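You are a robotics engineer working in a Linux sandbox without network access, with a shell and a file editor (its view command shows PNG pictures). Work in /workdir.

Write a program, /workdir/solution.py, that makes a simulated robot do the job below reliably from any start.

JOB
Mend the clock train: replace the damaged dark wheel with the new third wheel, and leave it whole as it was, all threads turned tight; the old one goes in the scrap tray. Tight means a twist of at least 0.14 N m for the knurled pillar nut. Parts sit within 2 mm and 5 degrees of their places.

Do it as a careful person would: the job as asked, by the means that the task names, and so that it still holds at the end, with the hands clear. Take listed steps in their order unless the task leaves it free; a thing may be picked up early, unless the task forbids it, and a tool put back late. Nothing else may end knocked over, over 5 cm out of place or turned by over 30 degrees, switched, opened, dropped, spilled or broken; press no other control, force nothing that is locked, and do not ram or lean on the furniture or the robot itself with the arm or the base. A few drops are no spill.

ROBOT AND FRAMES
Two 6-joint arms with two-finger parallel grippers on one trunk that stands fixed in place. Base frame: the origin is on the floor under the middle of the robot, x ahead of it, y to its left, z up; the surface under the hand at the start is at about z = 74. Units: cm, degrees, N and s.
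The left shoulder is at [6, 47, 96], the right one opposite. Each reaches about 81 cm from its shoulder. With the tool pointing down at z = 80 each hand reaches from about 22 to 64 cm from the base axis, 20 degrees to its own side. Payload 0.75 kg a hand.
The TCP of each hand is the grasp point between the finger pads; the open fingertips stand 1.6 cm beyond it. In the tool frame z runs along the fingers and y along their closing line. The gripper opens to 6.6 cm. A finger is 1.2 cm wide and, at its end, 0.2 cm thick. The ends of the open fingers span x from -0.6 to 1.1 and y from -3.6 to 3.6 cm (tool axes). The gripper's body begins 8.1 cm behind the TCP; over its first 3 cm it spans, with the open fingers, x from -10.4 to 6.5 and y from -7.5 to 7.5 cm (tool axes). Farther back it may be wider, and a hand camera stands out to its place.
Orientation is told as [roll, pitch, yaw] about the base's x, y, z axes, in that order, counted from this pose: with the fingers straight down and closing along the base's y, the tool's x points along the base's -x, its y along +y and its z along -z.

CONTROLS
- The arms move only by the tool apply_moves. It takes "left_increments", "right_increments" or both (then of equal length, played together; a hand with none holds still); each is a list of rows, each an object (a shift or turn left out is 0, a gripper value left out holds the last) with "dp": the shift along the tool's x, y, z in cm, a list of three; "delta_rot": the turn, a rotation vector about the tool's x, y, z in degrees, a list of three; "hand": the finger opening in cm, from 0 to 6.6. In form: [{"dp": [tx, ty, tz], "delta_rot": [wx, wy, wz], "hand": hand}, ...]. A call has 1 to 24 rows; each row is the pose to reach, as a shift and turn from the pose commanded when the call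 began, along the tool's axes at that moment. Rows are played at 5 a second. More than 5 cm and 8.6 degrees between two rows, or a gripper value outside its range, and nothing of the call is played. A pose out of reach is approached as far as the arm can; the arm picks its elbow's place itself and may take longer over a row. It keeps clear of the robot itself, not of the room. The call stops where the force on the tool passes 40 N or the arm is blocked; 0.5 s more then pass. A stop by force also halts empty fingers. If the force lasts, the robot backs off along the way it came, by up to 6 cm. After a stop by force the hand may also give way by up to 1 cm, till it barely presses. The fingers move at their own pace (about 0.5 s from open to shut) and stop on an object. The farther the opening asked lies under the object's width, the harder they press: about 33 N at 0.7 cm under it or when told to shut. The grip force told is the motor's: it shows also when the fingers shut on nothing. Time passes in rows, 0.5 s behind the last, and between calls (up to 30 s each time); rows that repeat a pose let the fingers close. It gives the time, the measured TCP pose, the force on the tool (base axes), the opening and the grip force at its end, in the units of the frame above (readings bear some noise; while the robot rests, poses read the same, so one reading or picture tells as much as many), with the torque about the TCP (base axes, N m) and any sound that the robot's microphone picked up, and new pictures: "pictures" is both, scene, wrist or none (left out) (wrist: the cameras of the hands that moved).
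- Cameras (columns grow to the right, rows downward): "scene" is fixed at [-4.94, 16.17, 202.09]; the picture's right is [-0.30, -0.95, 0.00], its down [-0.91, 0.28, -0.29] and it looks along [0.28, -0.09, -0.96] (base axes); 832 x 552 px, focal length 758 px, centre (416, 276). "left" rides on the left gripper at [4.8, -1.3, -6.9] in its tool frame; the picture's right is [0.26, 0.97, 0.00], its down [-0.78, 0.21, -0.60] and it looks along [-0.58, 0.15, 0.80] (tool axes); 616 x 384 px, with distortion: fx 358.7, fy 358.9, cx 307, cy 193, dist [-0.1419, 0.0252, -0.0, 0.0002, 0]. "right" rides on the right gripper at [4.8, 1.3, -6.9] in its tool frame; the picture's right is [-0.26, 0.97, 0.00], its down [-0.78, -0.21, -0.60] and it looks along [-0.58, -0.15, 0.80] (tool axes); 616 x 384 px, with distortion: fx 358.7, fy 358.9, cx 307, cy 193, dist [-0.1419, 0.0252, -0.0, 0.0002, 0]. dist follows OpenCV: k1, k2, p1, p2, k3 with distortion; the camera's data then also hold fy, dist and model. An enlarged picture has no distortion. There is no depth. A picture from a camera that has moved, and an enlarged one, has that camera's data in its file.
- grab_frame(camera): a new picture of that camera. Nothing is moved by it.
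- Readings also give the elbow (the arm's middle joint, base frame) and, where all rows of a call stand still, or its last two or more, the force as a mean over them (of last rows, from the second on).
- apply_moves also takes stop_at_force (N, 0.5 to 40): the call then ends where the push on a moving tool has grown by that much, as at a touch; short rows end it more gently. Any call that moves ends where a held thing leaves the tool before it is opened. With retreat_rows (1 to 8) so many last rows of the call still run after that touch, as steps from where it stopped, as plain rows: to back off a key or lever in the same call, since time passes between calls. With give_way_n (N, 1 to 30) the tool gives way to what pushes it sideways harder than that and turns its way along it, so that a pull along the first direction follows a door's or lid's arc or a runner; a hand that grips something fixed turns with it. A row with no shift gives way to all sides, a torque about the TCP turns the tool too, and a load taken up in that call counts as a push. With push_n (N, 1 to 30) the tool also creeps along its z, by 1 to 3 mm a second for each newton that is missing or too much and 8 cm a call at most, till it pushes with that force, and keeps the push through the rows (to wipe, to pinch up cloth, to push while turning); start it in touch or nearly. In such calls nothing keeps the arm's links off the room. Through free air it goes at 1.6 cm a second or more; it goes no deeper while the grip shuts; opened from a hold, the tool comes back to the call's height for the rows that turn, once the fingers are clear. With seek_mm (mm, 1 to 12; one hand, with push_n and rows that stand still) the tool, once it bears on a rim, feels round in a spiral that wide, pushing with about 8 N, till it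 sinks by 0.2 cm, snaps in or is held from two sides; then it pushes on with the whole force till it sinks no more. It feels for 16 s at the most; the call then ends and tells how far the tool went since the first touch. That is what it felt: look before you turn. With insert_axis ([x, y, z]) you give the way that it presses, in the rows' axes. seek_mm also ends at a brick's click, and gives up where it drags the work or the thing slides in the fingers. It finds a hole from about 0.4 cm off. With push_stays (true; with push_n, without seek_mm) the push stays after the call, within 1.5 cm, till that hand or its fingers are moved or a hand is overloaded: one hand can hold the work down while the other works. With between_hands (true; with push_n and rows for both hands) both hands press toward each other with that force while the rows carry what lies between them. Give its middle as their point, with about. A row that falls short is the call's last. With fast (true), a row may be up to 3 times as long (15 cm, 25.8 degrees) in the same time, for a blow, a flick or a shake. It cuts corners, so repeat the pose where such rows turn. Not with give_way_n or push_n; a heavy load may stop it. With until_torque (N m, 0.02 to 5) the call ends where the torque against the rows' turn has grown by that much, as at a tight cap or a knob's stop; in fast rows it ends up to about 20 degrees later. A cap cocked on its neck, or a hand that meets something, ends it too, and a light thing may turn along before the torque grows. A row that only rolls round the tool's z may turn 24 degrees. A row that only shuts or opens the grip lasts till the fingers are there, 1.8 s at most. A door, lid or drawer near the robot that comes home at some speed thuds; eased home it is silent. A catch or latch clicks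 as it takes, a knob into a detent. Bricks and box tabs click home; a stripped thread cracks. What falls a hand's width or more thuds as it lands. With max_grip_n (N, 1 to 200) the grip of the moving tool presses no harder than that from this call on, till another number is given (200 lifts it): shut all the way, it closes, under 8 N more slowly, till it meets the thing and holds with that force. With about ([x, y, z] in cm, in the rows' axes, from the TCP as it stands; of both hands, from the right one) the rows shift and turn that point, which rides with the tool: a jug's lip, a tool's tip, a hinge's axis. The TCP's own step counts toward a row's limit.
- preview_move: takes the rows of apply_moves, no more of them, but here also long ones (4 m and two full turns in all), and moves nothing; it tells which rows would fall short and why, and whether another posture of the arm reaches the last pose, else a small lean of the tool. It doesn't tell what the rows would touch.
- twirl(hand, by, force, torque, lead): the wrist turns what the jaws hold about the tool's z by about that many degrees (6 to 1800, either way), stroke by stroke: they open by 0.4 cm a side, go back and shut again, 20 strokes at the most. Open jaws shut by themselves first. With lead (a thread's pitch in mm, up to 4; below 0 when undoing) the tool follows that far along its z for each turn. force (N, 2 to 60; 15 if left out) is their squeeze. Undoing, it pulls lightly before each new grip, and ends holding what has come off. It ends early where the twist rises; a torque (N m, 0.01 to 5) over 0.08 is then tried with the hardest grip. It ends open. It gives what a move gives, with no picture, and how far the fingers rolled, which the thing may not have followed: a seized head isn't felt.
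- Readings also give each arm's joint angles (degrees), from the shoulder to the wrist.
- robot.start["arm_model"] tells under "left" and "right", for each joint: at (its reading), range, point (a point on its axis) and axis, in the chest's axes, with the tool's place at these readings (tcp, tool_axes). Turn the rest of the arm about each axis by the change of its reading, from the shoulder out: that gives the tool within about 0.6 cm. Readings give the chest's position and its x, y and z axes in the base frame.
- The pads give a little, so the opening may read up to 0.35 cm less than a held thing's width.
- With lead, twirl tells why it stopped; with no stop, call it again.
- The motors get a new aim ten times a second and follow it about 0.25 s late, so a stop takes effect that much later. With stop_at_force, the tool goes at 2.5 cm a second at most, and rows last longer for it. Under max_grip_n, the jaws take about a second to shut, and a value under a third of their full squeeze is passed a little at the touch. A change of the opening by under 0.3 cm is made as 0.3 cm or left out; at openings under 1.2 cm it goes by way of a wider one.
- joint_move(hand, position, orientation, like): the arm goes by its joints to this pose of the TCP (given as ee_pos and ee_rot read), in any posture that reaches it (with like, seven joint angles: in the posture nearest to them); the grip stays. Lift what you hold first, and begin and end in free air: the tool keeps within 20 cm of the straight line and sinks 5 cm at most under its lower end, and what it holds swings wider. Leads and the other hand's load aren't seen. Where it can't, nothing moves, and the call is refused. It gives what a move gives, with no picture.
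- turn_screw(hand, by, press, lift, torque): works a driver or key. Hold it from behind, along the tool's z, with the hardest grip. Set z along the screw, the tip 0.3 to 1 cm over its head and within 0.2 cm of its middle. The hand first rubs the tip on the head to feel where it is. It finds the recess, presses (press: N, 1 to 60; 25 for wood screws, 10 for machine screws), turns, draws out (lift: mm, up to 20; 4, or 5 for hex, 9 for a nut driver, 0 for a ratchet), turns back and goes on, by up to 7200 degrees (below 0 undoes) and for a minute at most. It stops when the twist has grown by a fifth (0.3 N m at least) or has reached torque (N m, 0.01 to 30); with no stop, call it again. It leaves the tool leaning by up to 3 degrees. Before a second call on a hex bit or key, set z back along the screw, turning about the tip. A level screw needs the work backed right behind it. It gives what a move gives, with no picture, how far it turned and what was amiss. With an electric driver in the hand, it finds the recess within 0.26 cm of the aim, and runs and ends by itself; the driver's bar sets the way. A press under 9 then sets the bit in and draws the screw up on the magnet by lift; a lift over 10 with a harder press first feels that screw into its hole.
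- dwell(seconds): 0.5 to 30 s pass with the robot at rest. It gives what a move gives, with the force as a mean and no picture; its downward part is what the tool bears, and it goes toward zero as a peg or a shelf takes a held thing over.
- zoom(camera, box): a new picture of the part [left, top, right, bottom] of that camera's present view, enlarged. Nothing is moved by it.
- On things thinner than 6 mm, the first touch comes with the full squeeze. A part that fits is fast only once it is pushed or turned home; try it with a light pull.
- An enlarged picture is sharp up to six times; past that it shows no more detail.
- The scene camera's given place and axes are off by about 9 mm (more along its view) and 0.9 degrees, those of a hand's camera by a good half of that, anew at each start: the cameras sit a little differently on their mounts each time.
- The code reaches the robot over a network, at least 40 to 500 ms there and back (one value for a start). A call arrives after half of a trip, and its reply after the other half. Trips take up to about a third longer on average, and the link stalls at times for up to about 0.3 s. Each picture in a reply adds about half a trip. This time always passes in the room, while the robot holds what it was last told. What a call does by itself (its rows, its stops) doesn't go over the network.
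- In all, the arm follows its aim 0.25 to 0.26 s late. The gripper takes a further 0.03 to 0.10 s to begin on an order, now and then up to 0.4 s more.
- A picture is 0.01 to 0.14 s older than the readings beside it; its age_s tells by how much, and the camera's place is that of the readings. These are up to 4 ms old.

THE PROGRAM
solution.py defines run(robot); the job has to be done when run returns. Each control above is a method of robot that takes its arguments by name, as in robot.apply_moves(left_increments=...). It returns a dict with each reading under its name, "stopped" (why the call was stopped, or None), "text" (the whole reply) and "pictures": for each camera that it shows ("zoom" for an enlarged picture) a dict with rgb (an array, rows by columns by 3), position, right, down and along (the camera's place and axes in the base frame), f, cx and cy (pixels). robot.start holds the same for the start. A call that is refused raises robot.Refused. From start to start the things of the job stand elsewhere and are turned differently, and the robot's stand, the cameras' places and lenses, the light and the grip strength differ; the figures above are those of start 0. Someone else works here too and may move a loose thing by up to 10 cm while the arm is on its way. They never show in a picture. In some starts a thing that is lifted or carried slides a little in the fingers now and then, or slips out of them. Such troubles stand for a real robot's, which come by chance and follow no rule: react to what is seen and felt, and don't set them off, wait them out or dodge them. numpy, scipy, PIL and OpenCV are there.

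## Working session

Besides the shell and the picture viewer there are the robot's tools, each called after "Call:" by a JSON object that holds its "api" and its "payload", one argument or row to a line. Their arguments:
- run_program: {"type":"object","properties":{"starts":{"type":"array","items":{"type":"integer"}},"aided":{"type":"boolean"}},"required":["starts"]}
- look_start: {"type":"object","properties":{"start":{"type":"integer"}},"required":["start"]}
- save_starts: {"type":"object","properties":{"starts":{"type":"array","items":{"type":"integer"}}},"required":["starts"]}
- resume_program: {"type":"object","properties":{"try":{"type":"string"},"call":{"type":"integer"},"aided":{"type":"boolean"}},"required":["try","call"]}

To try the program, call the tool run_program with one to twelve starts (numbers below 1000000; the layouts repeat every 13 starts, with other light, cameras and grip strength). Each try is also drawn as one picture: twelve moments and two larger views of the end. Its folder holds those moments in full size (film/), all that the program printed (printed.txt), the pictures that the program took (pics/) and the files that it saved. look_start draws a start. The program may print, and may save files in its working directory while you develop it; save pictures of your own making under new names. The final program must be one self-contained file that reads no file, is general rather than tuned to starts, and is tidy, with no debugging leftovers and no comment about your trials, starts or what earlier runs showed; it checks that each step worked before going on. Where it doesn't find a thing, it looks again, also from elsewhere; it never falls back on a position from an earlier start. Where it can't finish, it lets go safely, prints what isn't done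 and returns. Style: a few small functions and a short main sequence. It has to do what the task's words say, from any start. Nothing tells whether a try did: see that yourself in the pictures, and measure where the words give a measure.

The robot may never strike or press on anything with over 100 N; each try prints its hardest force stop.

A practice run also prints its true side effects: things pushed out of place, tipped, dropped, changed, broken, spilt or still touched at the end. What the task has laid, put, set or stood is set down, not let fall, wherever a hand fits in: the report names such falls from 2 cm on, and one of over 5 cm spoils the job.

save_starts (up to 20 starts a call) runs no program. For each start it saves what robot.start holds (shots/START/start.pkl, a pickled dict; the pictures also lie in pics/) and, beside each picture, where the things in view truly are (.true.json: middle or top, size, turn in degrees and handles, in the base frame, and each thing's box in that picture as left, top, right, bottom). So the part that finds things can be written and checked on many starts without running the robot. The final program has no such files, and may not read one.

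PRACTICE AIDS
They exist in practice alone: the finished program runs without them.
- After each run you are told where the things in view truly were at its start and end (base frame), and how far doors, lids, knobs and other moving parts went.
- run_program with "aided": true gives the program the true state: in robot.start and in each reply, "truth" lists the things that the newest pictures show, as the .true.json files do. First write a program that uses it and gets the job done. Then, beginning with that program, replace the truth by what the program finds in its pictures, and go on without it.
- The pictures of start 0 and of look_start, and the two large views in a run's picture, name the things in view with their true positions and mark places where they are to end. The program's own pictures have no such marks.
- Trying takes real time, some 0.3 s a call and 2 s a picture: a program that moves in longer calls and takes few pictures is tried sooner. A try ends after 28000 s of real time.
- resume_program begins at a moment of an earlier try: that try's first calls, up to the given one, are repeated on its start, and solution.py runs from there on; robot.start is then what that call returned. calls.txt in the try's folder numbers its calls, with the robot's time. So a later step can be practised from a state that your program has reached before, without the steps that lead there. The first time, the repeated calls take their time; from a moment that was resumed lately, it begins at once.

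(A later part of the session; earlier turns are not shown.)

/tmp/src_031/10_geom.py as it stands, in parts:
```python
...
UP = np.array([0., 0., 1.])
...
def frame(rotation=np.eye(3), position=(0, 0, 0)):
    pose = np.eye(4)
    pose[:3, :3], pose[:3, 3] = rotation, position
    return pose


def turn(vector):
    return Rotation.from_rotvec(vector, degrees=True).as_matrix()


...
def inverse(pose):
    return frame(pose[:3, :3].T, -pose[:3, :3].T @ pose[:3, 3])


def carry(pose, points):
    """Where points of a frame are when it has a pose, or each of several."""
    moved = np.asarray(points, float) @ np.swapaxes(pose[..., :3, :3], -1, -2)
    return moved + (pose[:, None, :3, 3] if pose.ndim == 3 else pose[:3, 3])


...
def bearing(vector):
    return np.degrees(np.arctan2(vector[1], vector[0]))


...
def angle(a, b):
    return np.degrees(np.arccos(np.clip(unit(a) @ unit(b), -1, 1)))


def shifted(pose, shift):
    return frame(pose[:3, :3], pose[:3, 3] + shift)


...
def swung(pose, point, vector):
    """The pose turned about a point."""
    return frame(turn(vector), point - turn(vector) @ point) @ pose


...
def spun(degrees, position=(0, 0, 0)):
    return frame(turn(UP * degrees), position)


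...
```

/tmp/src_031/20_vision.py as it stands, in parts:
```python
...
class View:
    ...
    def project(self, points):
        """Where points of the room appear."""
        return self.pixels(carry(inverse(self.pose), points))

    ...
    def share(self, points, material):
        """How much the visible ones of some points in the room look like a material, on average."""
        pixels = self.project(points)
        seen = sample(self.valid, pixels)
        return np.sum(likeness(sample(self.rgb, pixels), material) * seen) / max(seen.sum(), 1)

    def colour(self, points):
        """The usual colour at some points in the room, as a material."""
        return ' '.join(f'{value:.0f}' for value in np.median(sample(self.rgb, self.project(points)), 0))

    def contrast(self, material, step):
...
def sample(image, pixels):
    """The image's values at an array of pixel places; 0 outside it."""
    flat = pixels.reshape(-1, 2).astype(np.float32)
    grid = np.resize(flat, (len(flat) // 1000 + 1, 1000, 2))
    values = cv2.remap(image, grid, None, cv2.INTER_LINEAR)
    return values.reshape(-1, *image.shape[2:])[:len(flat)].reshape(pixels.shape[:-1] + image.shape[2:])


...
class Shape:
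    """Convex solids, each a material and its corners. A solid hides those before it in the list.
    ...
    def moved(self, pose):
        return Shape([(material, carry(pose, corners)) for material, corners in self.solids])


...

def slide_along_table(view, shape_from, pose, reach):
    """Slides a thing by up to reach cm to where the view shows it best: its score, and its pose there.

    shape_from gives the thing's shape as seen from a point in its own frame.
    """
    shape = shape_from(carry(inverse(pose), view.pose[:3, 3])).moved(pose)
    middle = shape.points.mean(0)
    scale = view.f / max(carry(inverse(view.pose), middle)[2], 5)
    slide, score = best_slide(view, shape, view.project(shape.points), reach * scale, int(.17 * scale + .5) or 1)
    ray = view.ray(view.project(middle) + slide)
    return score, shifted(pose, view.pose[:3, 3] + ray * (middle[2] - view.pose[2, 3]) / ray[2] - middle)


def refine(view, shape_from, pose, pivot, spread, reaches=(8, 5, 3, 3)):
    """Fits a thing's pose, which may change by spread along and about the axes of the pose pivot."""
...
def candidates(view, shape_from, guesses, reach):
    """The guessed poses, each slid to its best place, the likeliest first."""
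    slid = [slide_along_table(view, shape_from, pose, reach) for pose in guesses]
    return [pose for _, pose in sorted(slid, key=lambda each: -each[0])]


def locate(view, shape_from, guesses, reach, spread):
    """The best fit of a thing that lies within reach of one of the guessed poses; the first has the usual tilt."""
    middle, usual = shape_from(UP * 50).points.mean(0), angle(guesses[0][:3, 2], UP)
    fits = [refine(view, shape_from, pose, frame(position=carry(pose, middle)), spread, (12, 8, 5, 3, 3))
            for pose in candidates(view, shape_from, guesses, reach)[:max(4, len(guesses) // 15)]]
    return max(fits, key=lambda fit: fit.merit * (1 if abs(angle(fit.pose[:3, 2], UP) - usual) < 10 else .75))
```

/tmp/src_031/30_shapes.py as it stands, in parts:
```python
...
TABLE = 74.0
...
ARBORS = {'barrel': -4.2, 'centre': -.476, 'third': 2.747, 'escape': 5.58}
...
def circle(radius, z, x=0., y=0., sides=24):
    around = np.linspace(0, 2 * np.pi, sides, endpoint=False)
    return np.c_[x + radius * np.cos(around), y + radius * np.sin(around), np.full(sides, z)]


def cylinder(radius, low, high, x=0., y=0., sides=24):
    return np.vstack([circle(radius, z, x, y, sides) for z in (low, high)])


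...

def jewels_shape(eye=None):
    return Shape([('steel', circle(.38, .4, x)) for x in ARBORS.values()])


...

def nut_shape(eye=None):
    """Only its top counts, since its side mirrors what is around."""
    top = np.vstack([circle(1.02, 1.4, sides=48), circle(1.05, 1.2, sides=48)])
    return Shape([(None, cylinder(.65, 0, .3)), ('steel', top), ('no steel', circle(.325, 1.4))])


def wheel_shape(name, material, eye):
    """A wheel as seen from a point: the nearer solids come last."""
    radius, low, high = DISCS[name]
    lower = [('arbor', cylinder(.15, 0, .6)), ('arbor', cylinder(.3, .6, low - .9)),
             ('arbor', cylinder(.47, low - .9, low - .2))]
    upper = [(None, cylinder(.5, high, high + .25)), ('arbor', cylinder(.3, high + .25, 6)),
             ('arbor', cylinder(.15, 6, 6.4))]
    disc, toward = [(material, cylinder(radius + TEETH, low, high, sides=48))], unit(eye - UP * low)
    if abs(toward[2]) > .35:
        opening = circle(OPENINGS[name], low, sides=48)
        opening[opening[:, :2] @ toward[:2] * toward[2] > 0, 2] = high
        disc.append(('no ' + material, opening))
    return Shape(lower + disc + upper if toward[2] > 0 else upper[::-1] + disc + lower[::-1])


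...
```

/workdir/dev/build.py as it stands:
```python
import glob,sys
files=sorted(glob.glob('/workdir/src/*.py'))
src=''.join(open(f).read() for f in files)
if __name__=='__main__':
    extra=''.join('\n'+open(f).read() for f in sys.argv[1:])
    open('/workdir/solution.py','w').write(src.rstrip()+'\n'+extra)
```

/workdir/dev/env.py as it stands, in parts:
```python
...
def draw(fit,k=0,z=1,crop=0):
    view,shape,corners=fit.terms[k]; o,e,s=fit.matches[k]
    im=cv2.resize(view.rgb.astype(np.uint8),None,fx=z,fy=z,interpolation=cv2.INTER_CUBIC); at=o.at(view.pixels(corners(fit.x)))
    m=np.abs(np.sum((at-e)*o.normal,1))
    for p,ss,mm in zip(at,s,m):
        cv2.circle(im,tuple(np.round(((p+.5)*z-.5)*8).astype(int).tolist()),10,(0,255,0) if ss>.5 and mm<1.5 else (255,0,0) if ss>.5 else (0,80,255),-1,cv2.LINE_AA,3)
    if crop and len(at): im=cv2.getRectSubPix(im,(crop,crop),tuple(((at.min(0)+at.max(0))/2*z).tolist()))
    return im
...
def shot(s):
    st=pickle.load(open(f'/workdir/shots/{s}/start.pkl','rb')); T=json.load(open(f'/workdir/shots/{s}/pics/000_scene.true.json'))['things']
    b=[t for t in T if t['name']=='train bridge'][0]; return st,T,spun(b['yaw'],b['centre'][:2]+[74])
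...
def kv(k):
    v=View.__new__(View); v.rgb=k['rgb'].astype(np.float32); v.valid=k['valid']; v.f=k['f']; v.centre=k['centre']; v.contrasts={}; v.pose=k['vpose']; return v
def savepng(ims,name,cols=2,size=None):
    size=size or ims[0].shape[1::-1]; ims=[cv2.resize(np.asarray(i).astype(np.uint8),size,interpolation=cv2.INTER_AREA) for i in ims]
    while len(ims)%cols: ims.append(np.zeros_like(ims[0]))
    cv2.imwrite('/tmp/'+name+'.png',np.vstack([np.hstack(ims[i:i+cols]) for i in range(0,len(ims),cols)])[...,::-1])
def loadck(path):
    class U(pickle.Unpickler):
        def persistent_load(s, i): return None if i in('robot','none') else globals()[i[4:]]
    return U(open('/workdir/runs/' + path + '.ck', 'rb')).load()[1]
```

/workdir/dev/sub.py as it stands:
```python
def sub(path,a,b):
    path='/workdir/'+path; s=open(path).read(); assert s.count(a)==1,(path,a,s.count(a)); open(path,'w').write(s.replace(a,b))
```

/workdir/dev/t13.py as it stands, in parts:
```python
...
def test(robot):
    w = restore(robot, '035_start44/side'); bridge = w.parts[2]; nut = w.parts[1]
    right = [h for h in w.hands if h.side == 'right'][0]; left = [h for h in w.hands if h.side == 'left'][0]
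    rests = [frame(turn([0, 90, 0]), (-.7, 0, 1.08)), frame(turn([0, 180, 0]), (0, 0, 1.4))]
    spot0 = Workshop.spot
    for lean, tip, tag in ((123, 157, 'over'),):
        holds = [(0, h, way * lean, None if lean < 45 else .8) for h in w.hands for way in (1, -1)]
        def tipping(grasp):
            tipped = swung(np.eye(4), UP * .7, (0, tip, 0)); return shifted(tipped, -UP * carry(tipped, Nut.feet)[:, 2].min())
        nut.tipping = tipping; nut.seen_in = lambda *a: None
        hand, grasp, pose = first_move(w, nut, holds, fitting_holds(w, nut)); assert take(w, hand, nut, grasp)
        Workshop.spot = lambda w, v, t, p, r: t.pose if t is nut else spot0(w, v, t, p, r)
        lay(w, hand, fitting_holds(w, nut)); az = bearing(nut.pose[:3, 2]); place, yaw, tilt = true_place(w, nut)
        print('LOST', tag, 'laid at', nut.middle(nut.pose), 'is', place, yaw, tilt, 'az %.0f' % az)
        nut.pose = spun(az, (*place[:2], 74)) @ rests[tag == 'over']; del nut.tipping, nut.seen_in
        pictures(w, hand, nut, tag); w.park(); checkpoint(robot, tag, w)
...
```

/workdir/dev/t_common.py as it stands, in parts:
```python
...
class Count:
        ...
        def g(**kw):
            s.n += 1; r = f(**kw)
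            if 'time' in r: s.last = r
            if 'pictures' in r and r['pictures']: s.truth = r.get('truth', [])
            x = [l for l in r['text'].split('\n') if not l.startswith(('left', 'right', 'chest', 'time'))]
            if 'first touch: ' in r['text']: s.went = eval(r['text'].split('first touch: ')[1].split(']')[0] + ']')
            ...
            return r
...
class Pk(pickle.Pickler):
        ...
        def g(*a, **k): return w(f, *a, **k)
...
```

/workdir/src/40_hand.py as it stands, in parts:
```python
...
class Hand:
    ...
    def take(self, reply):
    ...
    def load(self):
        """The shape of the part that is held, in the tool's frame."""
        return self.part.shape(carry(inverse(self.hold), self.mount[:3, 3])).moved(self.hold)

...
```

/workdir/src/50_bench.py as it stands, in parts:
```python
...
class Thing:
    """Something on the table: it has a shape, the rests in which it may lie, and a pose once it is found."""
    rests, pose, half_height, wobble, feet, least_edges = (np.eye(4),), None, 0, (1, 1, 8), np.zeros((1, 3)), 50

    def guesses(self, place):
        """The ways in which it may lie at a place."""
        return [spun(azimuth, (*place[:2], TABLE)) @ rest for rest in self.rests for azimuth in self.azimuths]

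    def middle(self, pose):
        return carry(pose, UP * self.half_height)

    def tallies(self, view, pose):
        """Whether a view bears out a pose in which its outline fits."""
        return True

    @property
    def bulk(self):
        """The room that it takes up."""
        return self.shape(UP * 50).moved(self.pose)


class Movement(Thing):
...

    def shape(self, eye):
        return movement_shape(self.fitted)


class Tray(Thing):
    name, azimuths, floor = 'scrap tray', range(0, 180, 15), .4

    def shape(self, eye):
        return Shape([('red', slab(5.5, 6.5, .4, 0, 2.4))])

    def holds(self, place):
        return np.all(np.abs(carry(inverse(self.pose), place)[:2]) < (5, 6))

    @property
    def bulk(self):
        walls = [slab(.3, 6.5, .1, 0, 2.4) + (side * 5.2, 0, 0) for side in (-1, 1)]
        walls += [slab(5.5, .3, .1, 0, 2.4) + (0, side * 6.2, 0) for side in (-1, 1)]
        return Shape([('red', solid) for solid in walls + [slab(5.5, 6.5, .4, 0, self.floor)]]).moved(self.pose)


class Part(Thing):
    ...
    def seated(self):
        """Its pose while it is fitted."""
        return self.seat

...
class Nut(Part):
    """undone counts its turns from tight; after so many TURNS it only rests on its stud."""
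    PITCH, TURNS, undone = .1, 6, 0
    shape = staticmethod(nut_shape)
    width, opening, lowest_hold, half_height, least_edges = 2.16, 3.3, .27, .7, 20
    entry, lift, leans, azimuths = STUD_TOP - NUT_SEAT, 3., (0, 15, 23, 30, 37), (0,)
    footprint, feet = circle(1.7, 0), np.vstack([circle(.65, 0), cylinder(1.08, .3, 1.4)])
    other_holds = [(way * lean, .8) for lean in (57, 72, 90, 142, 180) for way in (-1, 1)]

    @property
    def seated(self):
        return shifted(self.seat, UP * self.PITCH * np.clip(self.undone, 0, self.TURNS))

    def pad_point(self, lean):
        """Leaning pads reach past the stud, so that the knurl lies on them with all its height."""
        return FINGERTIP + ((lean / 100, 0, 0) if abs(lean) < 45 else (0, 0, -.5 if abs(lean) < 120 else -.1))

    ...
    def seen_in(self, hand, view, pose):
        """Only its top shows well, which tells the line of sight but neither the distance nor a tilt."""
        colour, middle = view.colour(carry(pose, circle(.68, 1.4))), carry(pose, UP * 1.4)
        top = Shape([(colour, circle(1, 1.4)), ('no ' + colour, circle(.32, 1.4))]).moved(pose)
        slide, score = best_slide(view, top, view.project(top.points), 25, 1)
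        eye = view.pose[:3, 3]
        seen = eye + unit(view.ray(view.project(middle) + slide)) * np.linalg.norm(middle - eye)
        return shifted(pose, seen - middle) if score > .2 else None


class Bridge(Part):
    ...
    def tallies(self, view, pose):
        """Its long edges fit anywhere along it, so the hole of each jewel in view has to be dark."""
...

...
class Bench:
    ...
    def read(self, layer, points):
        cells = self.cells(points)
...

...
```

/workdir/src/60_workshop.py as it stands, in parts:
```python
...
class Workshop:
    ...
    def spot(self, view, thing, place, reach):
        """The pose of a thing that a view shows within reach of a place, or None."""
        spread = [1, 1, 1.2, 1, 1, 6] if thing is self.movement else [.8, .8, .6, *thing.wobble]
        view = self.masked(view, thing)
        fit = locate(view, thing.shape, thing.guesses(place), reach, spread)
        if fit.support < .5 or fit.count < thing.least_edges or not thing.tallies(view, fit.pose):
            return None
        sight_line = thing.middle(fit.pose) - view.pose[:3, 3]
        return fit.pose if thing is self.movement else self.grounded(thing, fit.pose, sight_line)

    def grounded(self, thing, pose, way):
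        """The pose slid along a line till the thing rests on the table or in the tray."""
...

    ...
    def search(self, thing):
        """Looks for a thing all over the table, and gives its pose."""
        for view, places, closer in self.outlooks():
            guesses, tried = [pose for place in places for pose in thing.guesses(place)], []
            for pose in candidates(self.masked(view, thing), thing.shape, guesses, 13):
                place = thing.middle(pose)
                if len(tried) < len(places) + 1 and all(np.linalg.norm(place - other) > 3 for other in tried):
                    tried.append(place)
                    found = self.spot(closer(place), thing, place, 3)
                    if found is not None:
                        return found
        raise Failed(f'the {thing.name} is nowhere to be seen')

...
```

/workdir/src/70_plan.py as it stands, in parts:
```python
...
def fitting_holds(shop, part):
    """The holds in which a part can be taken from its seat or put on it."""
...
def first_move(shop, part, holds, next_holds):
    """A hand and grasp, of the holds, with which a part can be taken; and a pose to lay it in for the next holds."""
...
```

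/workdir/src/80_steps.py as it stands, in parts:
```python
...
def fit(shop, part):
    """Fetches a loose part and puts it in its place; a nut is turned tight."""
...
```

```bash
cd /workdir && python3 - <<'E'
exec(open('dev/sub.py').read())
V='src/20_vision.py'
sub(V,'''def slide_along_table(view, shape_from, pose, reach):
    """Slides a thing by up to reach cm to where the view shows it best: its score, and its pose there.

    shape_from gives the thing's shape as seen from a point in its own frame.
    """
    shape = shape_from(carry(inverse(pose), view.pose[:3, 3])).moved(pose)
''','''def as_seen(shape_from, pose, eye):
    """A thing's shape as it looks from a point. shape_from takes that point and the way up, in the thing's frame."""
    return shape_from(carry(inverse(pose), eye), pose[2, :3])


def slide_along_table(view, shape_from, pose, reach):
    """Slides a thing by up to reach cm to where the view shows it best: its score, and its pose there."""
    shape = as_seen(shape_from, pose, view.pose[:3, 3]).moved(pose)
''')
sub(V,"    shape = shape_from(carry(inverse(pose), view.pose[:3, 3]))\n","    shape = as_seen(shape_from, pose, view.pose[:3, 3])\n")
a=open(V).read(); i=a.index('def locate(')
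open(V,'w').write(a[:i]+'''def locate(view, shape_from, guesses, reach, spread):
    """The best fit of a thing within reach of a guessed pose. The guesses are listed rest by rest, the usual first."""
    middle = shape_from(UP * 50, UP).points.mean(0)
    fits = [(refine(view, shape_from, pose, frame(position=carry(pose, middle)), spread, (12, 8, 5, 3, 3)), rank)
            for rank, poses in enumerate(guesses) for pose in candidates(view, shape_from, poses, reach)[:4 if rank == 0 else 2]]
    return max(fits, key=lambda each: each[0].merit * (.75 if each[1] else 1))[0]
''')
S='src/30_shapes.py'
sub(S,"def jewels_shape(eye=None):","def jewels_shape(*_):")
a=open(S).read(); i=a.index('def nut_shape('); j=a.index('def wheel_shape(')
open(S,'w').write(a[:i]+'''def nut_shape(eye, up):
    """Only what faces up counts, since the rest mirrors the table."""
    collar, knurl = cylinder(.65, 0, .3), cylinder(1.08, .3, 1.4, sides=48)
    if abs(up[2]) > .5:
        face, inner, hole = (1.4, 1.2, 1.4) if up[2] > 0 else (.3, .5, 0)
        top = [('steel', np.vstack([circle(1.02, face, sides=48), circle(1.05, inner, sides=48)]))]
        return Shape(([(None, collar)] + top if up[2] > 0 else top + [(None, collar)]) + [('no steel', circle(.325, hole))])
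    face = circle(1.05, 1.4 if eye[2] > .85 else .3, sides=48)
    solids = [('steel', knurl), ('no steel', face), (None, face[face[:, :2] @ eye[:2] < 0] * [1.1, 1.1, 1])]
    return Shape([('steel', collar)] + solids if eye[2] > .85 else solids + [('steel', collar), (None, circle(.65, 0))])


'''+a[j:])
sub('src/40_hand.py',"self.mount[:3, 3])).moved(self.hold)","self.mount[:3, 3]), UP).moved(self.hold)")
B='src/50_bench.py'
sub(B,"        return self.shape(UP * 50).moved(self.pose)","        return as_seen(self.shape, self.pose, self.pose[:3, 3] + UP * 50).moved(self.pose)")
s=open(B).read().replace("def shape(self, eye):\n        return wheel","def shape(self, eye, up):\n        return wheel").replace("def shape(self, eye):","def shape(self, eye, up):"); open(B,'w').write(s)
sub(B,'''        """The ways in which it may lie at a place."""
        return [spun(azimuth, (*place[:2], TABLE)) @ rest for rest in self.rests for azimuth in self.azimuths]''','''        """For each rest, the ways in which it may lie at a place."""
        return [[spun(azimuth, (*place[:2], TABLE)) @ rest for azimuth in self.azimuths] for rest in self.rests]''')
sub(B,"(0, 15, 23, 30, 37), (0,)","(0, 15, 23, 30, 37), range(0, 360, 20)")
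sub(B,'''    other_holds = [(way * lean, .8) for lean in (57, 72, 90, 142, 180) for way in (-1, 1)]
''','''    rests = np.eye(4), frame(turn([0, 180, 0]), UP * 1.4), frame(turn([0, 90, 0]), (-.7, 0, 1.08))
    other_holds = [(way * lean, .8) for lean in (57, 72, 90, 142, 180) for way in (-1, 1)]

    def guesses(self, place):
        upright, upside_down, on_side = super().guesses(place)
        return [upright[:1], upside_down[:1], on_side]
''')
sub('src/60_workshop.py',"[pose for place in places for pose in thing.guesses(place)], []","[pose for place in places for poses in thing.guesses(place) for pose in poses], []")
E
cat > dev/ntest.py <<'E'
"""python3 dev/ntest.py GLOB..: respot recorded nut sightings"""
exec(open('/workdir/dev/env.py').read())
L0=locate
def locate(*a,**k):
    global LAST; LAST=L0(*a,**k); return LAST
F=[]; ims=[]; show='-v' in sys.argv
for d in sorted(sum([glob.glob('/workdir/runs/'+g) for g in sys.argv[1:] if g[0]!='-'],[])):
    cks=sorted(glob.glob(d+'/*.ck')); w=loadck(cks[0][14:-3] if cks else '035_start44/side'); s=int(d.split('start')[1])
    st,T,M=shot(s if s<26 else s%13); W=w.movement.pose@inverse(M); nut=w.parts[1]
    for f in sorted(glob.glob(d+'/k*.pkl')):
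        if not any(t in f for t in ('_spot','_side','_over')): continue
        k=pickle.load(open(f,'rb'))
        if 'nut' not in k.get('name','nut'): continue
        hand=k['vpose'][2,3]<150; w.others=lambda t=None:[Shape(s) for s in k.get('others',[])]
        T=[t for t in k['truth'] if 'nut' in t['name'] and 'centre' in t and t['centre'][2]<80]; t=min(T,key=lambda t:np.linalg.norm(carry(W,t['centre'])-k['place'])) if T else None
        c=None if t is None else carry(W,t['centre']); dist=99 if t is None else np.linalg.norm((c-k['place'])[:2])
        pose=w.spot(kv(k),nut,k['place'],4 if hand else 3); ft=LAST; m=nut.middle(ft.pose if pose is None else pose); tilt=angle(ft.pose[:3,2],UP)
        ok=pose is not None and t is not None and np.linalg.norm((m-c)[:2])<.6 and abs(tilt-t['tilt'])<8
        tag='ok' if ok else 'WRONG' if pose is not None else 'miss' if dist<3 else 'none'; F.append((tag,ft.support,ft.count))
        if tag in('WRONG','miss') or ok and (ft.support<.6 or tilt>20) or tag=='none' and ft.support>.45:
            print(tag,f[14:-4],'H' if hand else 'S','d %.1f'%dist,'err',None if c is None else m-c,'tilt %.0f az %.0f'%(tilt,bearing(ft.pose[:3,2])),t and t['tilt'],'sup %.2f n %d'%(ft.support,ft.count))
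            if show: ims.append(draw(ft,z=3,crop=300))
for tag in ('ok','WRONG','miss','none'):
    a=np.array([f[1:] for f in F if f[0]==tag]); print(tag,len(a),*(np.percentile(a,[0,10,50,100],axis=0).T if len(a) else ''))
if ims: savepng(ims[:15],'nt',5,(240,240))
E
python3 dev/ntest.py -v '03[56]_start44' 031_start43
```

```text
miss 031_start43/k013_spot H d 0.6 err [-0.47  0.1  -0.  ] tilt 90 az 1 90 sup 0.59 n 15
none 031_start43/k017_spot H d 28.6 err [  7.38 -30.04  -0.04] tilt 90 az -0 90 sup 0.51 n 13
miss 031_start43/k020_spot H d 0.6 err [-0.03  0.61 -0.5 ] tilt 0 az 81 90 sup 0.35 n 14
none 031_start43/k023_spot H d 28.0 err [  6.79 -27.5    0.38] tilt 90 az -100 0 sup 0.65 n 11
none 031_start43/k024_spot H d 17.0 err [16.58  0.64  0.08] tilt 0 az 179 0 sup 0.47 n 15
ok 035_start44/k007_sideS S d 0.0 err [ 0.03  0.   -0.02] tilt 90 az -100 90 sup 0.61 n 22
ok 035_start44/k009_sideH H d 0.0 err [-0.04  0.04 -0.02] tilt 90 az -93 90 sup 0.71 n 33
ok 035_start44/k011_sideH H d 0.0 err [-0.28 -0.01 -0.02] tilt 90 az -83 90 sup 0.72 n 29
ok 036_start44/k002_spot H d 0.0 err [-0.1  -0.22 -0.02] tilt 90 az 94 90 sup 0.59 n 29
ok 036_start44/k004_spot H d 0.0 err [-0.01 -0.19 -0.02] tilt 90 az 94 90 sup 0.72 n 22
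ok 036_start44/k007_spot S d 0.8 err [ 0.04 -0.04 -0.02] tilt 90 az -98 90 sup 0.63 n 23
none 036_start44/k009_spot S d 33.0 err [32.93  4.95 -0.04] tilt 90 az 95 90 sup 0.47 n 14
miss 036_start44/k011_spot H d 0.4 err [-0.02 -0.45  0.12] tilt 90 az 94 90 sup 0.81 n 19
none 036_start44/k014_spot H d 43.6 err [ 30.99 -33.21   0.45] tilt 90 az 160 0 sup 0.47 n 7
ok 8 [0.59 0.61 0.71 0.95] [22.   22.16 29.16 63.  ]
WRONG 0
miss 3 [0.35 0.4  0.59 0.81] [14.99 15.16 15.85 19.54]
none 19 [0.16 0.23 0.32 0.65] [ 4.07  6.72 10.   15.26]
```

View /tmp/nt.png

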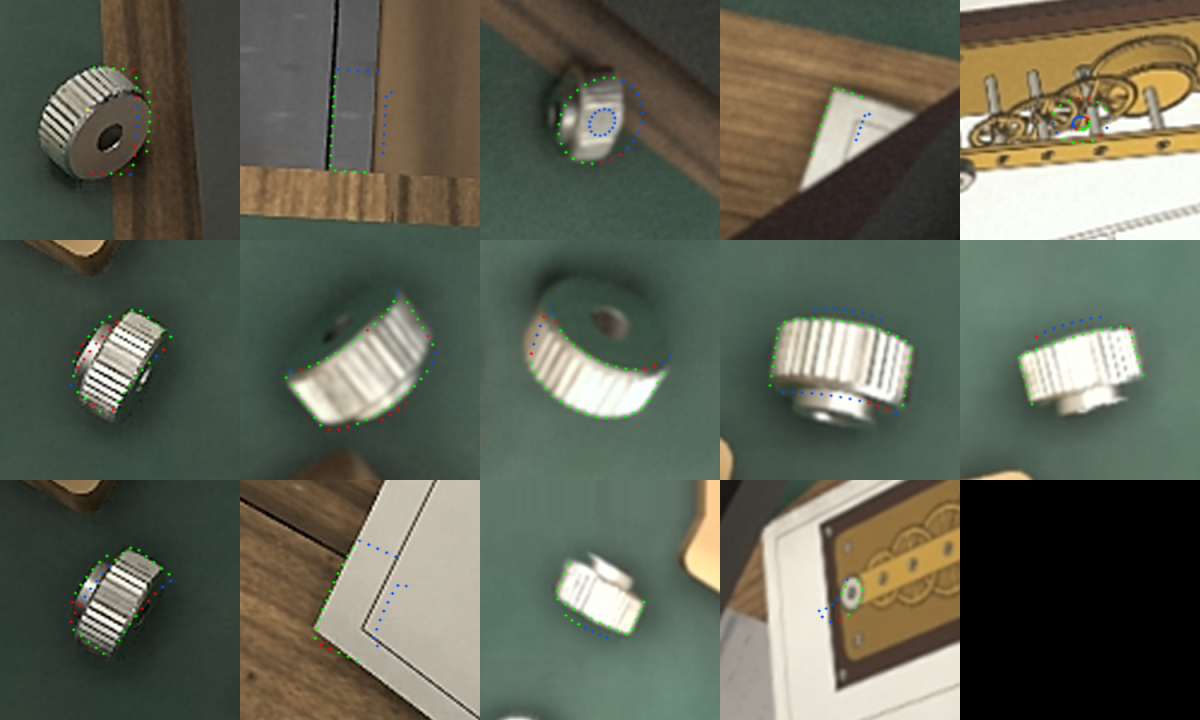

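```bash
cd /workdir && python3 - <<'E'
exec(open('dev/sub.py').read())
S='src/30_shapes.py'
sub(S,'''    face = circle(1.05, 1.4 if eye[2] > .85 else .3, sides=48)
    solids = [('steel', knurl), ('no steel', face), (None, face[face[:, :2] @ eye[:2] < 0] * [1.1, 1.1, 1])]
    return Shape([('steel', collar)] + solids if eye[2] > .85 else solids + [('steel', collar), (None, circle(.65, 0))])
''','''    face = circle(1.05, 1.4 if eye[2] > .85 else .3, sides=48)
    return Shape([('steel', knurl), ('no steel', face), (None, face[face[:, :2] @ eye[:2] < 0] * [1.1, 1.1, 1])])
''')
B='src/50_bench.py'
sub(B,'''    def tallies(self, view, pose):
        """Whether a view bears out a pose in which its outline fits."""
        return True
''','''    def borne_out(self, view, pose):
        """The pose in which it lies by its marks, when its outline fits a view in the given one; or None."""
        return pose
''')
sub(B,'''    def tallies(self, view, pose):
        """Its long edges fit anywhere along it, so the hole of each jewel in view has to be dark."""
        return max(view.share(carry(pose, circle(.06, .4, x)), 'bright') for x in ARBORS.values()) < .5
''','''    def borne_out(self, view, pose):
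        """Its long edges fit anywhere along it, so the hole of each jewel in view has to be dark."""
        return pose if max(view.share(carry(pose, circle(.06, .4, x)), 'bright') for x in ARBORS.values()) < .5 else None
''')
sub(B,'''        return [upright[:1], upside_down[:1], on_side]
''','''        return [upright[:1], upside_down[:1], on_side]

    def borne_out(self, view, pose):
        """On its side it has to stand out all round; the collar, as bright as the knurl, tells which way it points."""
        if abs(pose[2, 2]) > .5:
            return pose
        middle, rim = carry(pose, UP * .85), circle(.62, .12)[8:17]
        toward, away = sorted((pose, swung(pose, middle, UP * 180)), key=lambda each: each[:3, 2] @ (view.pose[:3, 3] - middle))
        collar = view.share(carry(toward, rim), view.colour(carry(pose, circle(1.08, .85)[9:16])))
        self.dbg = collar, view.share(middle + circle(2, 0), 'steel')
        return None if view.share(middle + circle(2, 0), 'steel') > .25 else toward if collar > .35 else away
''')
sub(B,"range(0, 360, 20)","range(0, 180, 15)")
sub(B,"2.16, 3.3, .27, .7, 20","2.16, 3.3, .27, .7, 16")
sub('src/60_workshop.py','''        if fit.support < .5 or fit.count < thing.least_edges or not thing.tallies(view, fit.pose):
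            return None
        sight_line = thing.middle(fit.pose) - view.pose[:3, 3]
        return fit.pose if thing is self.movement else self.grounded(thing, fit.pose, sight_line)
''','''        pose = thing.borne_out(view, fit.pose) if fit.support > .5 and fit.count > thing.least_edges else None
        if pose is None or thing is self.movement:
            return pose
        return self.grounded(thing, pose, thing.middle(pose) - view.pose[:3, 3])
''')
sub('dev/ntest.py',"bearing(ft.pose[:3,2])),","bearing((ft.pose if pose is None else pose)[:3,2])),np.array(nut.__dict__.pop('dbg',0)),")
E
python3 dev/ntest.py -v '03[56]_start44' 031_start43
```

```text
ok 031_start43/k013_spot H d 0.6 err [-0.01  0.12 -0.02] tilt 90 az 132 [0. 0.] 90 sup 0.53 n 17
none 031_start43/k017_spot H d 28.6 err [  7.39 -30.04  -0.04] tilt 90 az 0 0 90 sup 0.72 n 14
ok 031_start43/k020_spot H d 0.6 err [ 0.    0.35 -0.02] tilt 90 az -52 [0.23 0.14] 90 sup 0.65 n 17
none 031_start43/k023_spot H d 28.0 err [  6.74 -27.7    0.43] tilt 90 az 87 0 0 sup 0.90 n 9
none 031_start43/k024_spot H d 17.0 err [16.58  0.64  0.08] tilt 0 az 179 0 0 sup 0.47 n 15
ok 035_start44/k007_sideS S d 0.0 err [-0.04  0.14 -0.02] tilt 90 az -90 [0.12 0.  ] 90 sup 0.81 n 21
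ok 035_start44/k009_sideH H d 0.0 err [-0.05  0.06 -0.02] tilt 90 az -86 [0.   0.01] 90 sup 0.77 n 34
ok 035_start44/k011_sideH H d 0.0 err [-0.25  0.   -0.02] tilt 90 az -86 [0. 0.] 90 sup 0.75 n 33
ok 036_start44/k002_spot H d 0.0 err [-0.1  -0.23 -0.02] tilt 90 az 95 [0. 0.] 90 sup 0.68 n 28
ok 036_start44/k004_spot H d 0.0 err [-0.01 -0.18 -0.02] tilt 90 az 92 [0.02 0.  ] 90 sup 1.00 n 23
none 036_start44/k005_spot S d 43.9 err [42.82 -6.78  0.38] tilt 90 az -7 0 0 sup 0.45 n 15
ok 036_start44/k007_spot S d 0.8 err [ 0.04  0.16 -0.02] tilt 90 az -90 [0. 0.] 90 sup 0.79 n 19
none 036_start44/k009_spot S d 33.0 err [33.01  4.93 -0.03] tilt 90 az 91 0 90 sup 0.47 n 14
ok 036_start44/k011_spot H d 0.4 err [-0.02 -0.47 -0.02] tilt 90 az 92 [0.06 0.  ] 90 sup 1.00 n 17
ok 11 [0.53 0.65 0.79 1.  ] [17. 17. 23. 63.]
WRONG 0
miss 0
none 19 [0.16 0.24 0.35 0.9 ] [ 5.    6.32  8.98 15.33]
```

View /tmp/nt.png

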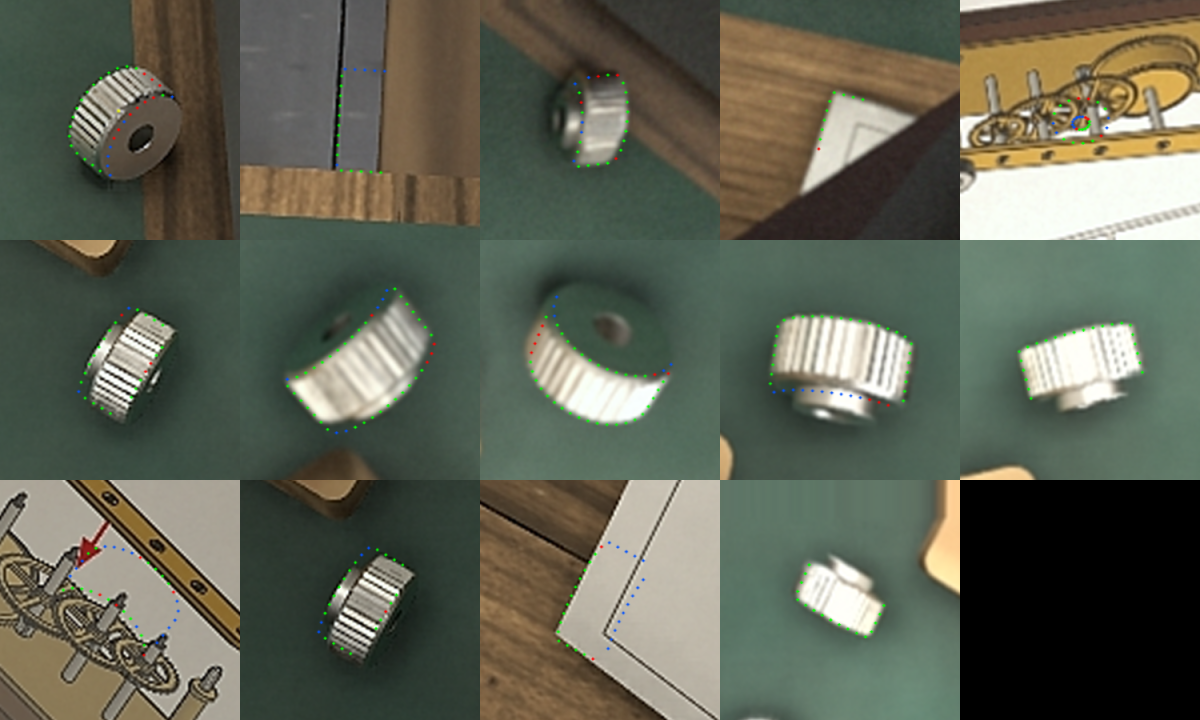

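```bash
cd /workdir && python3 - <<'E'
exec(open('dev/sub.py').read())
B='src/50_bench.py'
a=open(B).read(); i=a.index('        """On its side it has to stand'); j=a.index('    @property\n    def seated(self):\n        return shifted(self.seat')
open(B,'w').write(a[:i]+'''        """On its side it has to stand out all round. Where the end toward the camera is plain, it has no collar."""
        if abs(pose[2, 2]) > .5:
            return pose
        middle = carry(pose, UP * .85)
        toward, away = sorted((pose, swung(pose, middle, UP * 180)), key=lambda each: each[:3, 2] @ (view.pose[:3, 3] - middle))
        face, collar = circle(.88, .3)[[4, 5, 6, 18, 19, 20]], circle(.6, .1)[[9, 10, 11, 13, 14, 15]]
        plain = view.share(carry(toward, collar), view.colour(carry(toward, face))) > .4
        self.dbg = view.share(carry(toward, collar), view.colour(carry(toward, face))), view.share(carry(toward, collar), 'steel'), *map(float,view.colour(carry(toward, collar)).split()+view.colour(carry(toward, face)).split())
        return None if view.share(middle + circle(2, 0), 'steel') > .25 else away if plain else toward

'''+a[j:])
E
python3 dev/ntest.py '03[56]_start44' 031_start43 | grep ^ok
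```

```text
ok 031_start43/k013_spot H d 0.6 err [-0.01  0.12 -0.02] tilt 90 az 132 [ 0.5   0.47 67.   61.   51.   86.   75.   63.  ] 90 sup 0.53 n 17
ok 031_start43/k020_spot H d 0.6 err [ 0.19  0.11 -0.02] tilt 90 az 128 [ 0.11  0.79 94.   96.   87.   48.   56.   46.  ] 90 sup 0.65 n 17
ok 035_start44/k007_sideS S d 0.0 err [-0.04  0.14 -0.02] tilt 90 az -90 [ 0.52  0.27 49.   62.   52.   39.   53.   42.  ] 90 sup 0.81 n 21
ok 035_start44/k009_sideH H d 0.0 err [-0.05  0.06 -0.02] tilt 90 az -86 [ 0.88  0.03 46.   67.   54.   48.   68.   55.  ] 90 sup 0.77 n 34
ok 035_start44/k011_sideH H d 0.0 err [-0.25  0.   -0.02] tilt 90 az -86 [ 0.78  0.16 61.   81.   66.   60.   80.   66.  ] 90 sup 0.75 n 33
ok 036_start44/k002_spot H d 0.0 err [-0.12  0.07 -0.02] tilt 90 az -85 [  0.06   0.68  94.   100.    91.    52.    64.    55.  ] 90 sup 0.68 n 28
ok 036_start44/k004_spot H d 0.0 err [-0.03  0.12 -0.02] tilt 90 az -88 [  0.37   0.76 101.   109.    99.    70.    82.    72.  ] 90 sup 1.00 n 23
ok 036_start44/k007_spot S d 0.8 err [ 0.04  0.16 -0.02] tilt 90 az -90 [ 0.45  0.   22.   33.   26.   34.   43.   34.  ] 90 sup 0.79 n 19
ok 036_start44/k011_spot H d 0.4 err [-0.03 -0.17 -0.02] tilt 90 az -88 [  0.09   1.   138.   142.   130.    74.    89.    77.  ] 90 sup 1.00 n 17
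ok 11 [0.53 0.65 0.79 1.  ] [17. 17. 23. 63.]
```

```bash
cd /workdir && python3 - <<'E'
exec(open('dev/sub.py').read())
B='src/50_bench.py'
a=open(B).read(); i=a.index('        plain = view.share'); j=a.index('        return None if view.share(middle')
open(B,'w').write(a[:i]+'''        plain = view.usual(carry(toward, collar))[0] < 1.35 * view.usual(carry(toward, face))[0]
'''+a[j:])
sub('src/20_vision.py','''    def colour(self, points):
        """The usual colour at some points in the room, as a material."""
        return ' '.join(f'{value:.0f}' for value in np.median(sample(self.rgb, self.project(points)), 0))
''','''    def colour(self, points):
        """The usual colour at some points in the room."""
        return np.median(sample(self.rgb, self.project(points)), 0)
''')
s=open(B).read().replace('view.usual(','view.colour('); open(B,'w').write(s)
sub(B,"        colour, middle = view.colour(carry(pose, circle(.68, 1.4))), carry(pose, UP * 1.4)\n","""        if angle(pose[:3, 2], -hand.pose[:3, 2]) > 45:
            return None
        colour = ' '.join(f'{value:.0f}' for value in view.colour(carry(pose, circle(.68, 1.4))))
        middle = carry(pose, UP * 1.4)
""")
E
python3 dev/build.py dev/t_common.py dev/t13.py; (python3 dev/ntest.py '03[01]_start*' > /tmp/a.txt 2>&1 & python3 dev/wtest2.py bright 030 031 > /tmp/b.txt 2>&1; wait); cat /tmp/a.txt /tmp/b.txt
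```

```text
WRONG 030_start34/k008_spot S d 99.0 err None tilt 90 az -1 0 None sup 0.58 n 18
none 030_start34/k012_spot S d 99.0 err None tilt 90 az 135 0 None sup 0.51 n 12
none 030_start34/k014_spot H d 99.0 err None tilt 90 az 46 0 None sup 0.46 n 11
WRONG 030_start34/k015_spot H d 99.0 err None tilt 0 az -53 0 None sup 0.55 n 17
none 030_start34/k017_spot H d 99.0 err None tilt 90 az 137 0 None sup 0.48 n 10
none 030_start34/k025_spot S d 45.0 err [-26.52 -36.82  -0.04] tilt 90 az 135 0 90 sup 0.54 n 11
WRONG 030_start34/k029_spot H d 57.6 err [-21.13 -52.35  -0.4 ] tilt 0 az -40 0 90 sup 0.58 n 18
none 030_start34/k031_spot H d 64.0 err [  2.21 -62.    -0.03] tilt 90 az 151 0 90 sup 0.48 n 9
none 030_start34/k032_spot H d 61.5 err [ 15.6  -59.37   0.13] tilt 90 az 104 0 90 sup 0.76 n 9
WRONG 030_start41/k074_spot S d 99.0 err None tilt 90 az -124 0 None sup 0.56 n 18
none 030_start41/k078_spot H d 99.0 err None tilt 90 az 135 0 None sup 0.53 n 9
none 030_start41/k081_spot H d 99.0 err None tilt 90 az 60 0 None sup 0.47 n 4
none 030_start41/k088_spot S d 40.4 err [13.23 37.42 -1.81] tilt 90 az 55 0 0 sup 0.45 n 15
none 030_start41/k091_spot H d 40.3 err [-29.55 -27.7   -1.84] tilt 90 az 34 0 0 sup 0.45 n 6
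none 030_start42/k009_spot S d 99.0 err None tilt 90 az 126 0 None sup 0.60 n 12
none 030_start42/k015_spot H d 99.0 err None tilt 90 az 45 0 None sup 0.69 n 11
none 030_start42/k016_spot H d 99.0 err None tilt 90 az -1 0 None sup 0.46 n 9
none 030_start42/k017_spot H d 99.0 err None tilt 90 az 137 0 None sup 0.60 n 10
none 030_start42/k018_spot H d 99.0 err None tilt 0 az 167 0 None sup 0.55 n 16
none 030_start42/k019_spot H d 99.0 err None tilt 180 az 7 0 None sup 0.70 n 14
none 030_start42/k023_spot S d 99.0 err None tilt 90 az 127 0 None sup 0.60 n 12
none 030_start42/k028_spot S d 99.0 err None tilt 0 az 140 0 None sup 0.47 n 23
none 030_start42/k029_spot H d 99.0 err None tilt 90 az 45 0 None sup 0.62 n 10
none 030_start42/k039_spot S d 99.0 err None tilt 90 az 127 0 None sup 0.61 n 12
none 030_start42/k045_spot H d 99.0 err None tilt 90 az 45 0 None sup 0.62 n 10
none 030_start42/k048_spot H d 99.0 err None tilt 90 az 46 0 None sup 0.56 n 10
none 030_start42/k050_spot H d 99.0 err None tilt 90 az 89 0 None sup 0.80 n 4
WRONG 031_start42/k053_spot H d 5.7 err [-1.39 -0.08  0.  ] tilt 0 az 7 0 0 sup 0.94 n 51
ok 031_start43/k013_spot H d 0.6 err [-0.01  0.12 -0.02] tilt 90 az 132 0 90 sup 0.53 n 17
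none 031_start43/k017_spot H d 28.6 err [  7.39 -30.04  -0.04] tilt 90 az 0 0 90 sup 0.72 n 14
ok 031_start43/k020_spot H d 0.6 err [ 0.19  0.11 -0.02] tilt 90 az 128 0 90 sup 0.65 n 17
none 031_start43/k023_spot H d 28.0 err [  6.74 -27.7    0.43] tilt 90 az 87 0 0 sup 0.90 n 9
none 031_start43/k024_spot H d 17.0 err [16.58  0.64  0.08] tilt 0 az 179 0 0 sup 0.47 n 15
WRONG 031_start44/k052_spot H d 0.1 err [-0.    0.07  0.  ] tilt 180 az 38 0 0 sup 0.81 n 50
ok 87 [0.53 0.76 0.84 0.96] [17. 41. 54. 65.]
WRONG 6 [0.55 0.55 0.58 0.94] [17.47 17.74 18.27 51.  ]
miss 0
none 91 [0.09 0.21 0.37 0.9 ] [ 2.8   5.8   9.7  23.26]
none 030_start37/k007 new S d 24.5 err [12.78 21.04 -0.99] tilt 54 28 sup 0.40 n 51
WRONG 030_start37/k009 new S d 0.5 err [ 0.35  0.21 -0.37] tilt 43 28 sup 0.82 n 97
none 031_start41/k039 new H d 3.6 err [-0.15 -0.22 -0.08] tilt 60 59 sup 0.93 n 26
none 031_start47/k059 new H d 5.2 err [ 0.16  0.14 -0.19] tilt 60 59 sup 0.77 n 20
miss 031_start47/k076 new H d 0.2 err [-0.08  1.1   0.38] tilt 46 59 sup 0.34 n 55
ok 115 [0.57 0.68 0.77 0.9 ] [ 79.   101.36 121.17 176.11]
WRONG 1 [0.82 0.82 0.82 0.82] [97. 97. 97. 97.]
miss 1 [0.34 0.34 0.34 0.34] [55.08 55.08 55.08 55.08]
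none 10 [0.09 0.1  0.2  0.93] [12.02 14.31 24.49 51.28]
```

Call:
{"api": "resume_program", "payload": {
  "try": "035_start44",
  "call": 206,
  "aided": true
}}

```text
start 44: the program ran to its end; ended at 415 s after 2 calls; force stops 0; side effects: none; picture: runs/037_start44/film.png
truly, at the start (base frame, cm): spring barrel middle [38.5, -1.8, 78.9], turned -90.0 degrees; centre wheel middle [38.5, -5.5, 78.9], turned -90.0 degrees; third wheel middle [33.7, 23.4, 75.7], turned 78.0 degrees; escape wheel middle [38.5, -11.6, 78.9], turned -90.0 degrees; train bridge middle [38.5, -6.0, 81.8], turned -90.0 degrees; knurled pillar nut middle [38.5, 2.7, 82.7], turned -90.0 degrees; knurled pillar nut middle [38.5, -14.7, 82.7], turned -90.0 degrees; damaged dark wheel middle [38.5, -8.8, 78.9], turned -90.0 degrees; scrap top [35.5, -26.5, 74.4], turned -90.0 degrees; wheel block middle [36.0, 13.0, 75.0], turned -90.0 degrees; sweep hand middle [25.5, 33.5, 76.1], turned -90.0 degrees; scrap tray middle [35.5, -26.5, 75.2], turned -90.0 degrees; long clock hand middle [25.9, 39.0, 76.0], turned -90.0 degrees; hands board middle [25.7, 43.0, 75.0], turned -90.0 degrees; short clock hand middle [25.0, 44.5, 76.0], turned -90.0 degrees; leaflet middle [65.5, -8.2, 87.3], turned -99.0 degrees
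truly, at the end (base frame, cm): spring barrel middle [38.5, -1.8, 78.9], turned -90.0 degrees; centre wheel middle [38.5, -5.5, 78.9], turned -90.0 degrees; third wheel middle [33.7, 23.4, 75.7], turned 78.0 degrees; escape wheel middle [38.5, -11.6, 78.9], turned -90.0 degrees; train bridge middle [48.0, 8.9, 74.2], turned -91.0 degrees; knurled pillar nut middle [27.1, 3.4, 74.7], turned 1.0 degrees; knurled pillar nut middle [27.1, 8.3, 75.1], turned 2.0 degrees; damaged dark wheel middle [38.5, -8.8, 78.9], turned -90.0 degrees; scrap top [35.5, -26.5, 74.4], turned -90.0 degrees; wheel block middle [36.0, 13.0, 75.0], turned -90.0 degrees; sweep hand middle [25.5, 33.5, 76.1], turned -90.0 degrees; long clock hand middle [25.9, 39.0, 76.0], turned -90.0 degrees; hands board middle [25.7, 43.0, 75.0], turned -90.0 degrees; glazed clock bezel middle [42.0, 44.5, 74.7], turned -90.0 degrees; scrap tray middle [35.5, -26.5, 75.2], turned -90.0 degrees; leaflet middle [65.5, -8.2, 87.3], turned -99.0 degrees
CRASH
```

```bash
cd /workdir && grep -v "sight\|  rest" runs/037_start44/log.txt | cut -c1-170 | tail; python3 dev/ntest.py -v 037_start44
```

```text
  spot k2 second pillar nut True [26.91  8.03 75.15] az 98 tilt 90 sup 0.70 n 28 cpu 0.1
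Traceback (most recent call last):
  File "solution.py", line 2019, in run
    try: test(Count(robot))
         ~~~~^^^^^^^^^^^^^^
  File "solution.py", line 2082, in test
    hand, grasp, pose = first_move(w, nut, holds, fitting_holds(w, nut)); assert take(w, hand, nut, grasp)
                                                                                 ~~~~^^^^^^^^^^^^^^^^^^^^^
AssertionError
CRASH
ok 037_start44/k002_spot H d 0.0 err [-0.12  0.06 -0.02] tilt 90 az -86 0 90 sup 0.71 n 28
ok 1 [0.71 0.71 0.71 0.71] [28.35 28.35 28.35 28.35]
WRONG 0
miss 0
none 0
```

View /tmp/nt.png

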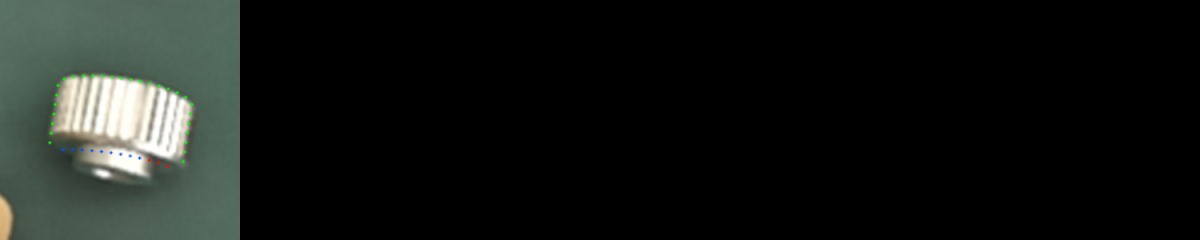

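```bash
cd /workdir && python3 - <<'E'
exec(open('dev/sub.py').read())
sub('dev/t13.py',"        hand, grasp, pose = first_move(w, nut, holds, fitting_holds(w, nut)); assert take(w, hand, nut, grasp)\n","""        for _ in range(4):
            hand, grasp, pose = first_move(w, nut, holds, fitting_holds(w, nut))
            if take(w, hand, nut, grasp): break
""")
sub('dev/t13.py',"for way in (1, -1)]","for way in (1, -1) for lean in (108, 123)]")
sub('dev/ntest.py',"if show: ims","if show and (tag=='WRONG' or '-w' not in sys.argv): ims")
E
python3 dev/build.py dev/t_common.py dev/t13.py; python3 dev/ntest.py -v -w 030_start34 030_start41 031_start44 031_start42 | grep WRONG
```

```text
WRONG 030_start34/k008_spot S d 99.0 err None tilt 90 az -1 0 None sup 0.58 n 18
WRONG 030_start34/k015_spot H d 99.0 err None tilt 0 az -53 0 None sup 0.55 n 17
WRONG 030_start34/k029_spot H d 57.6 err [-21.13 -52.35  -0.4 ] tilt 0 az -40 0 90 sup 0.58 n 18
WRONG 030_start41/k074_spot S d 99.0 err None tilt 90 az -124 0 None sup 0.56 n 18
WRONG 031_start42/k053_spot H d 5.7 err [-1.39 -0.08  0.  ] tilt 0 az 7 0 0 sup 0.94 n 51
WRONG 031_start44/k052_spot H d 0.1 err [-0.    0.07  0.  ] tilt 180 az 38 0 0 sup 0.81 n 50
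WRONG 6 [0.55 0.55 0.58 0.94] [17.47 17.74 18.27 51.  ]
```

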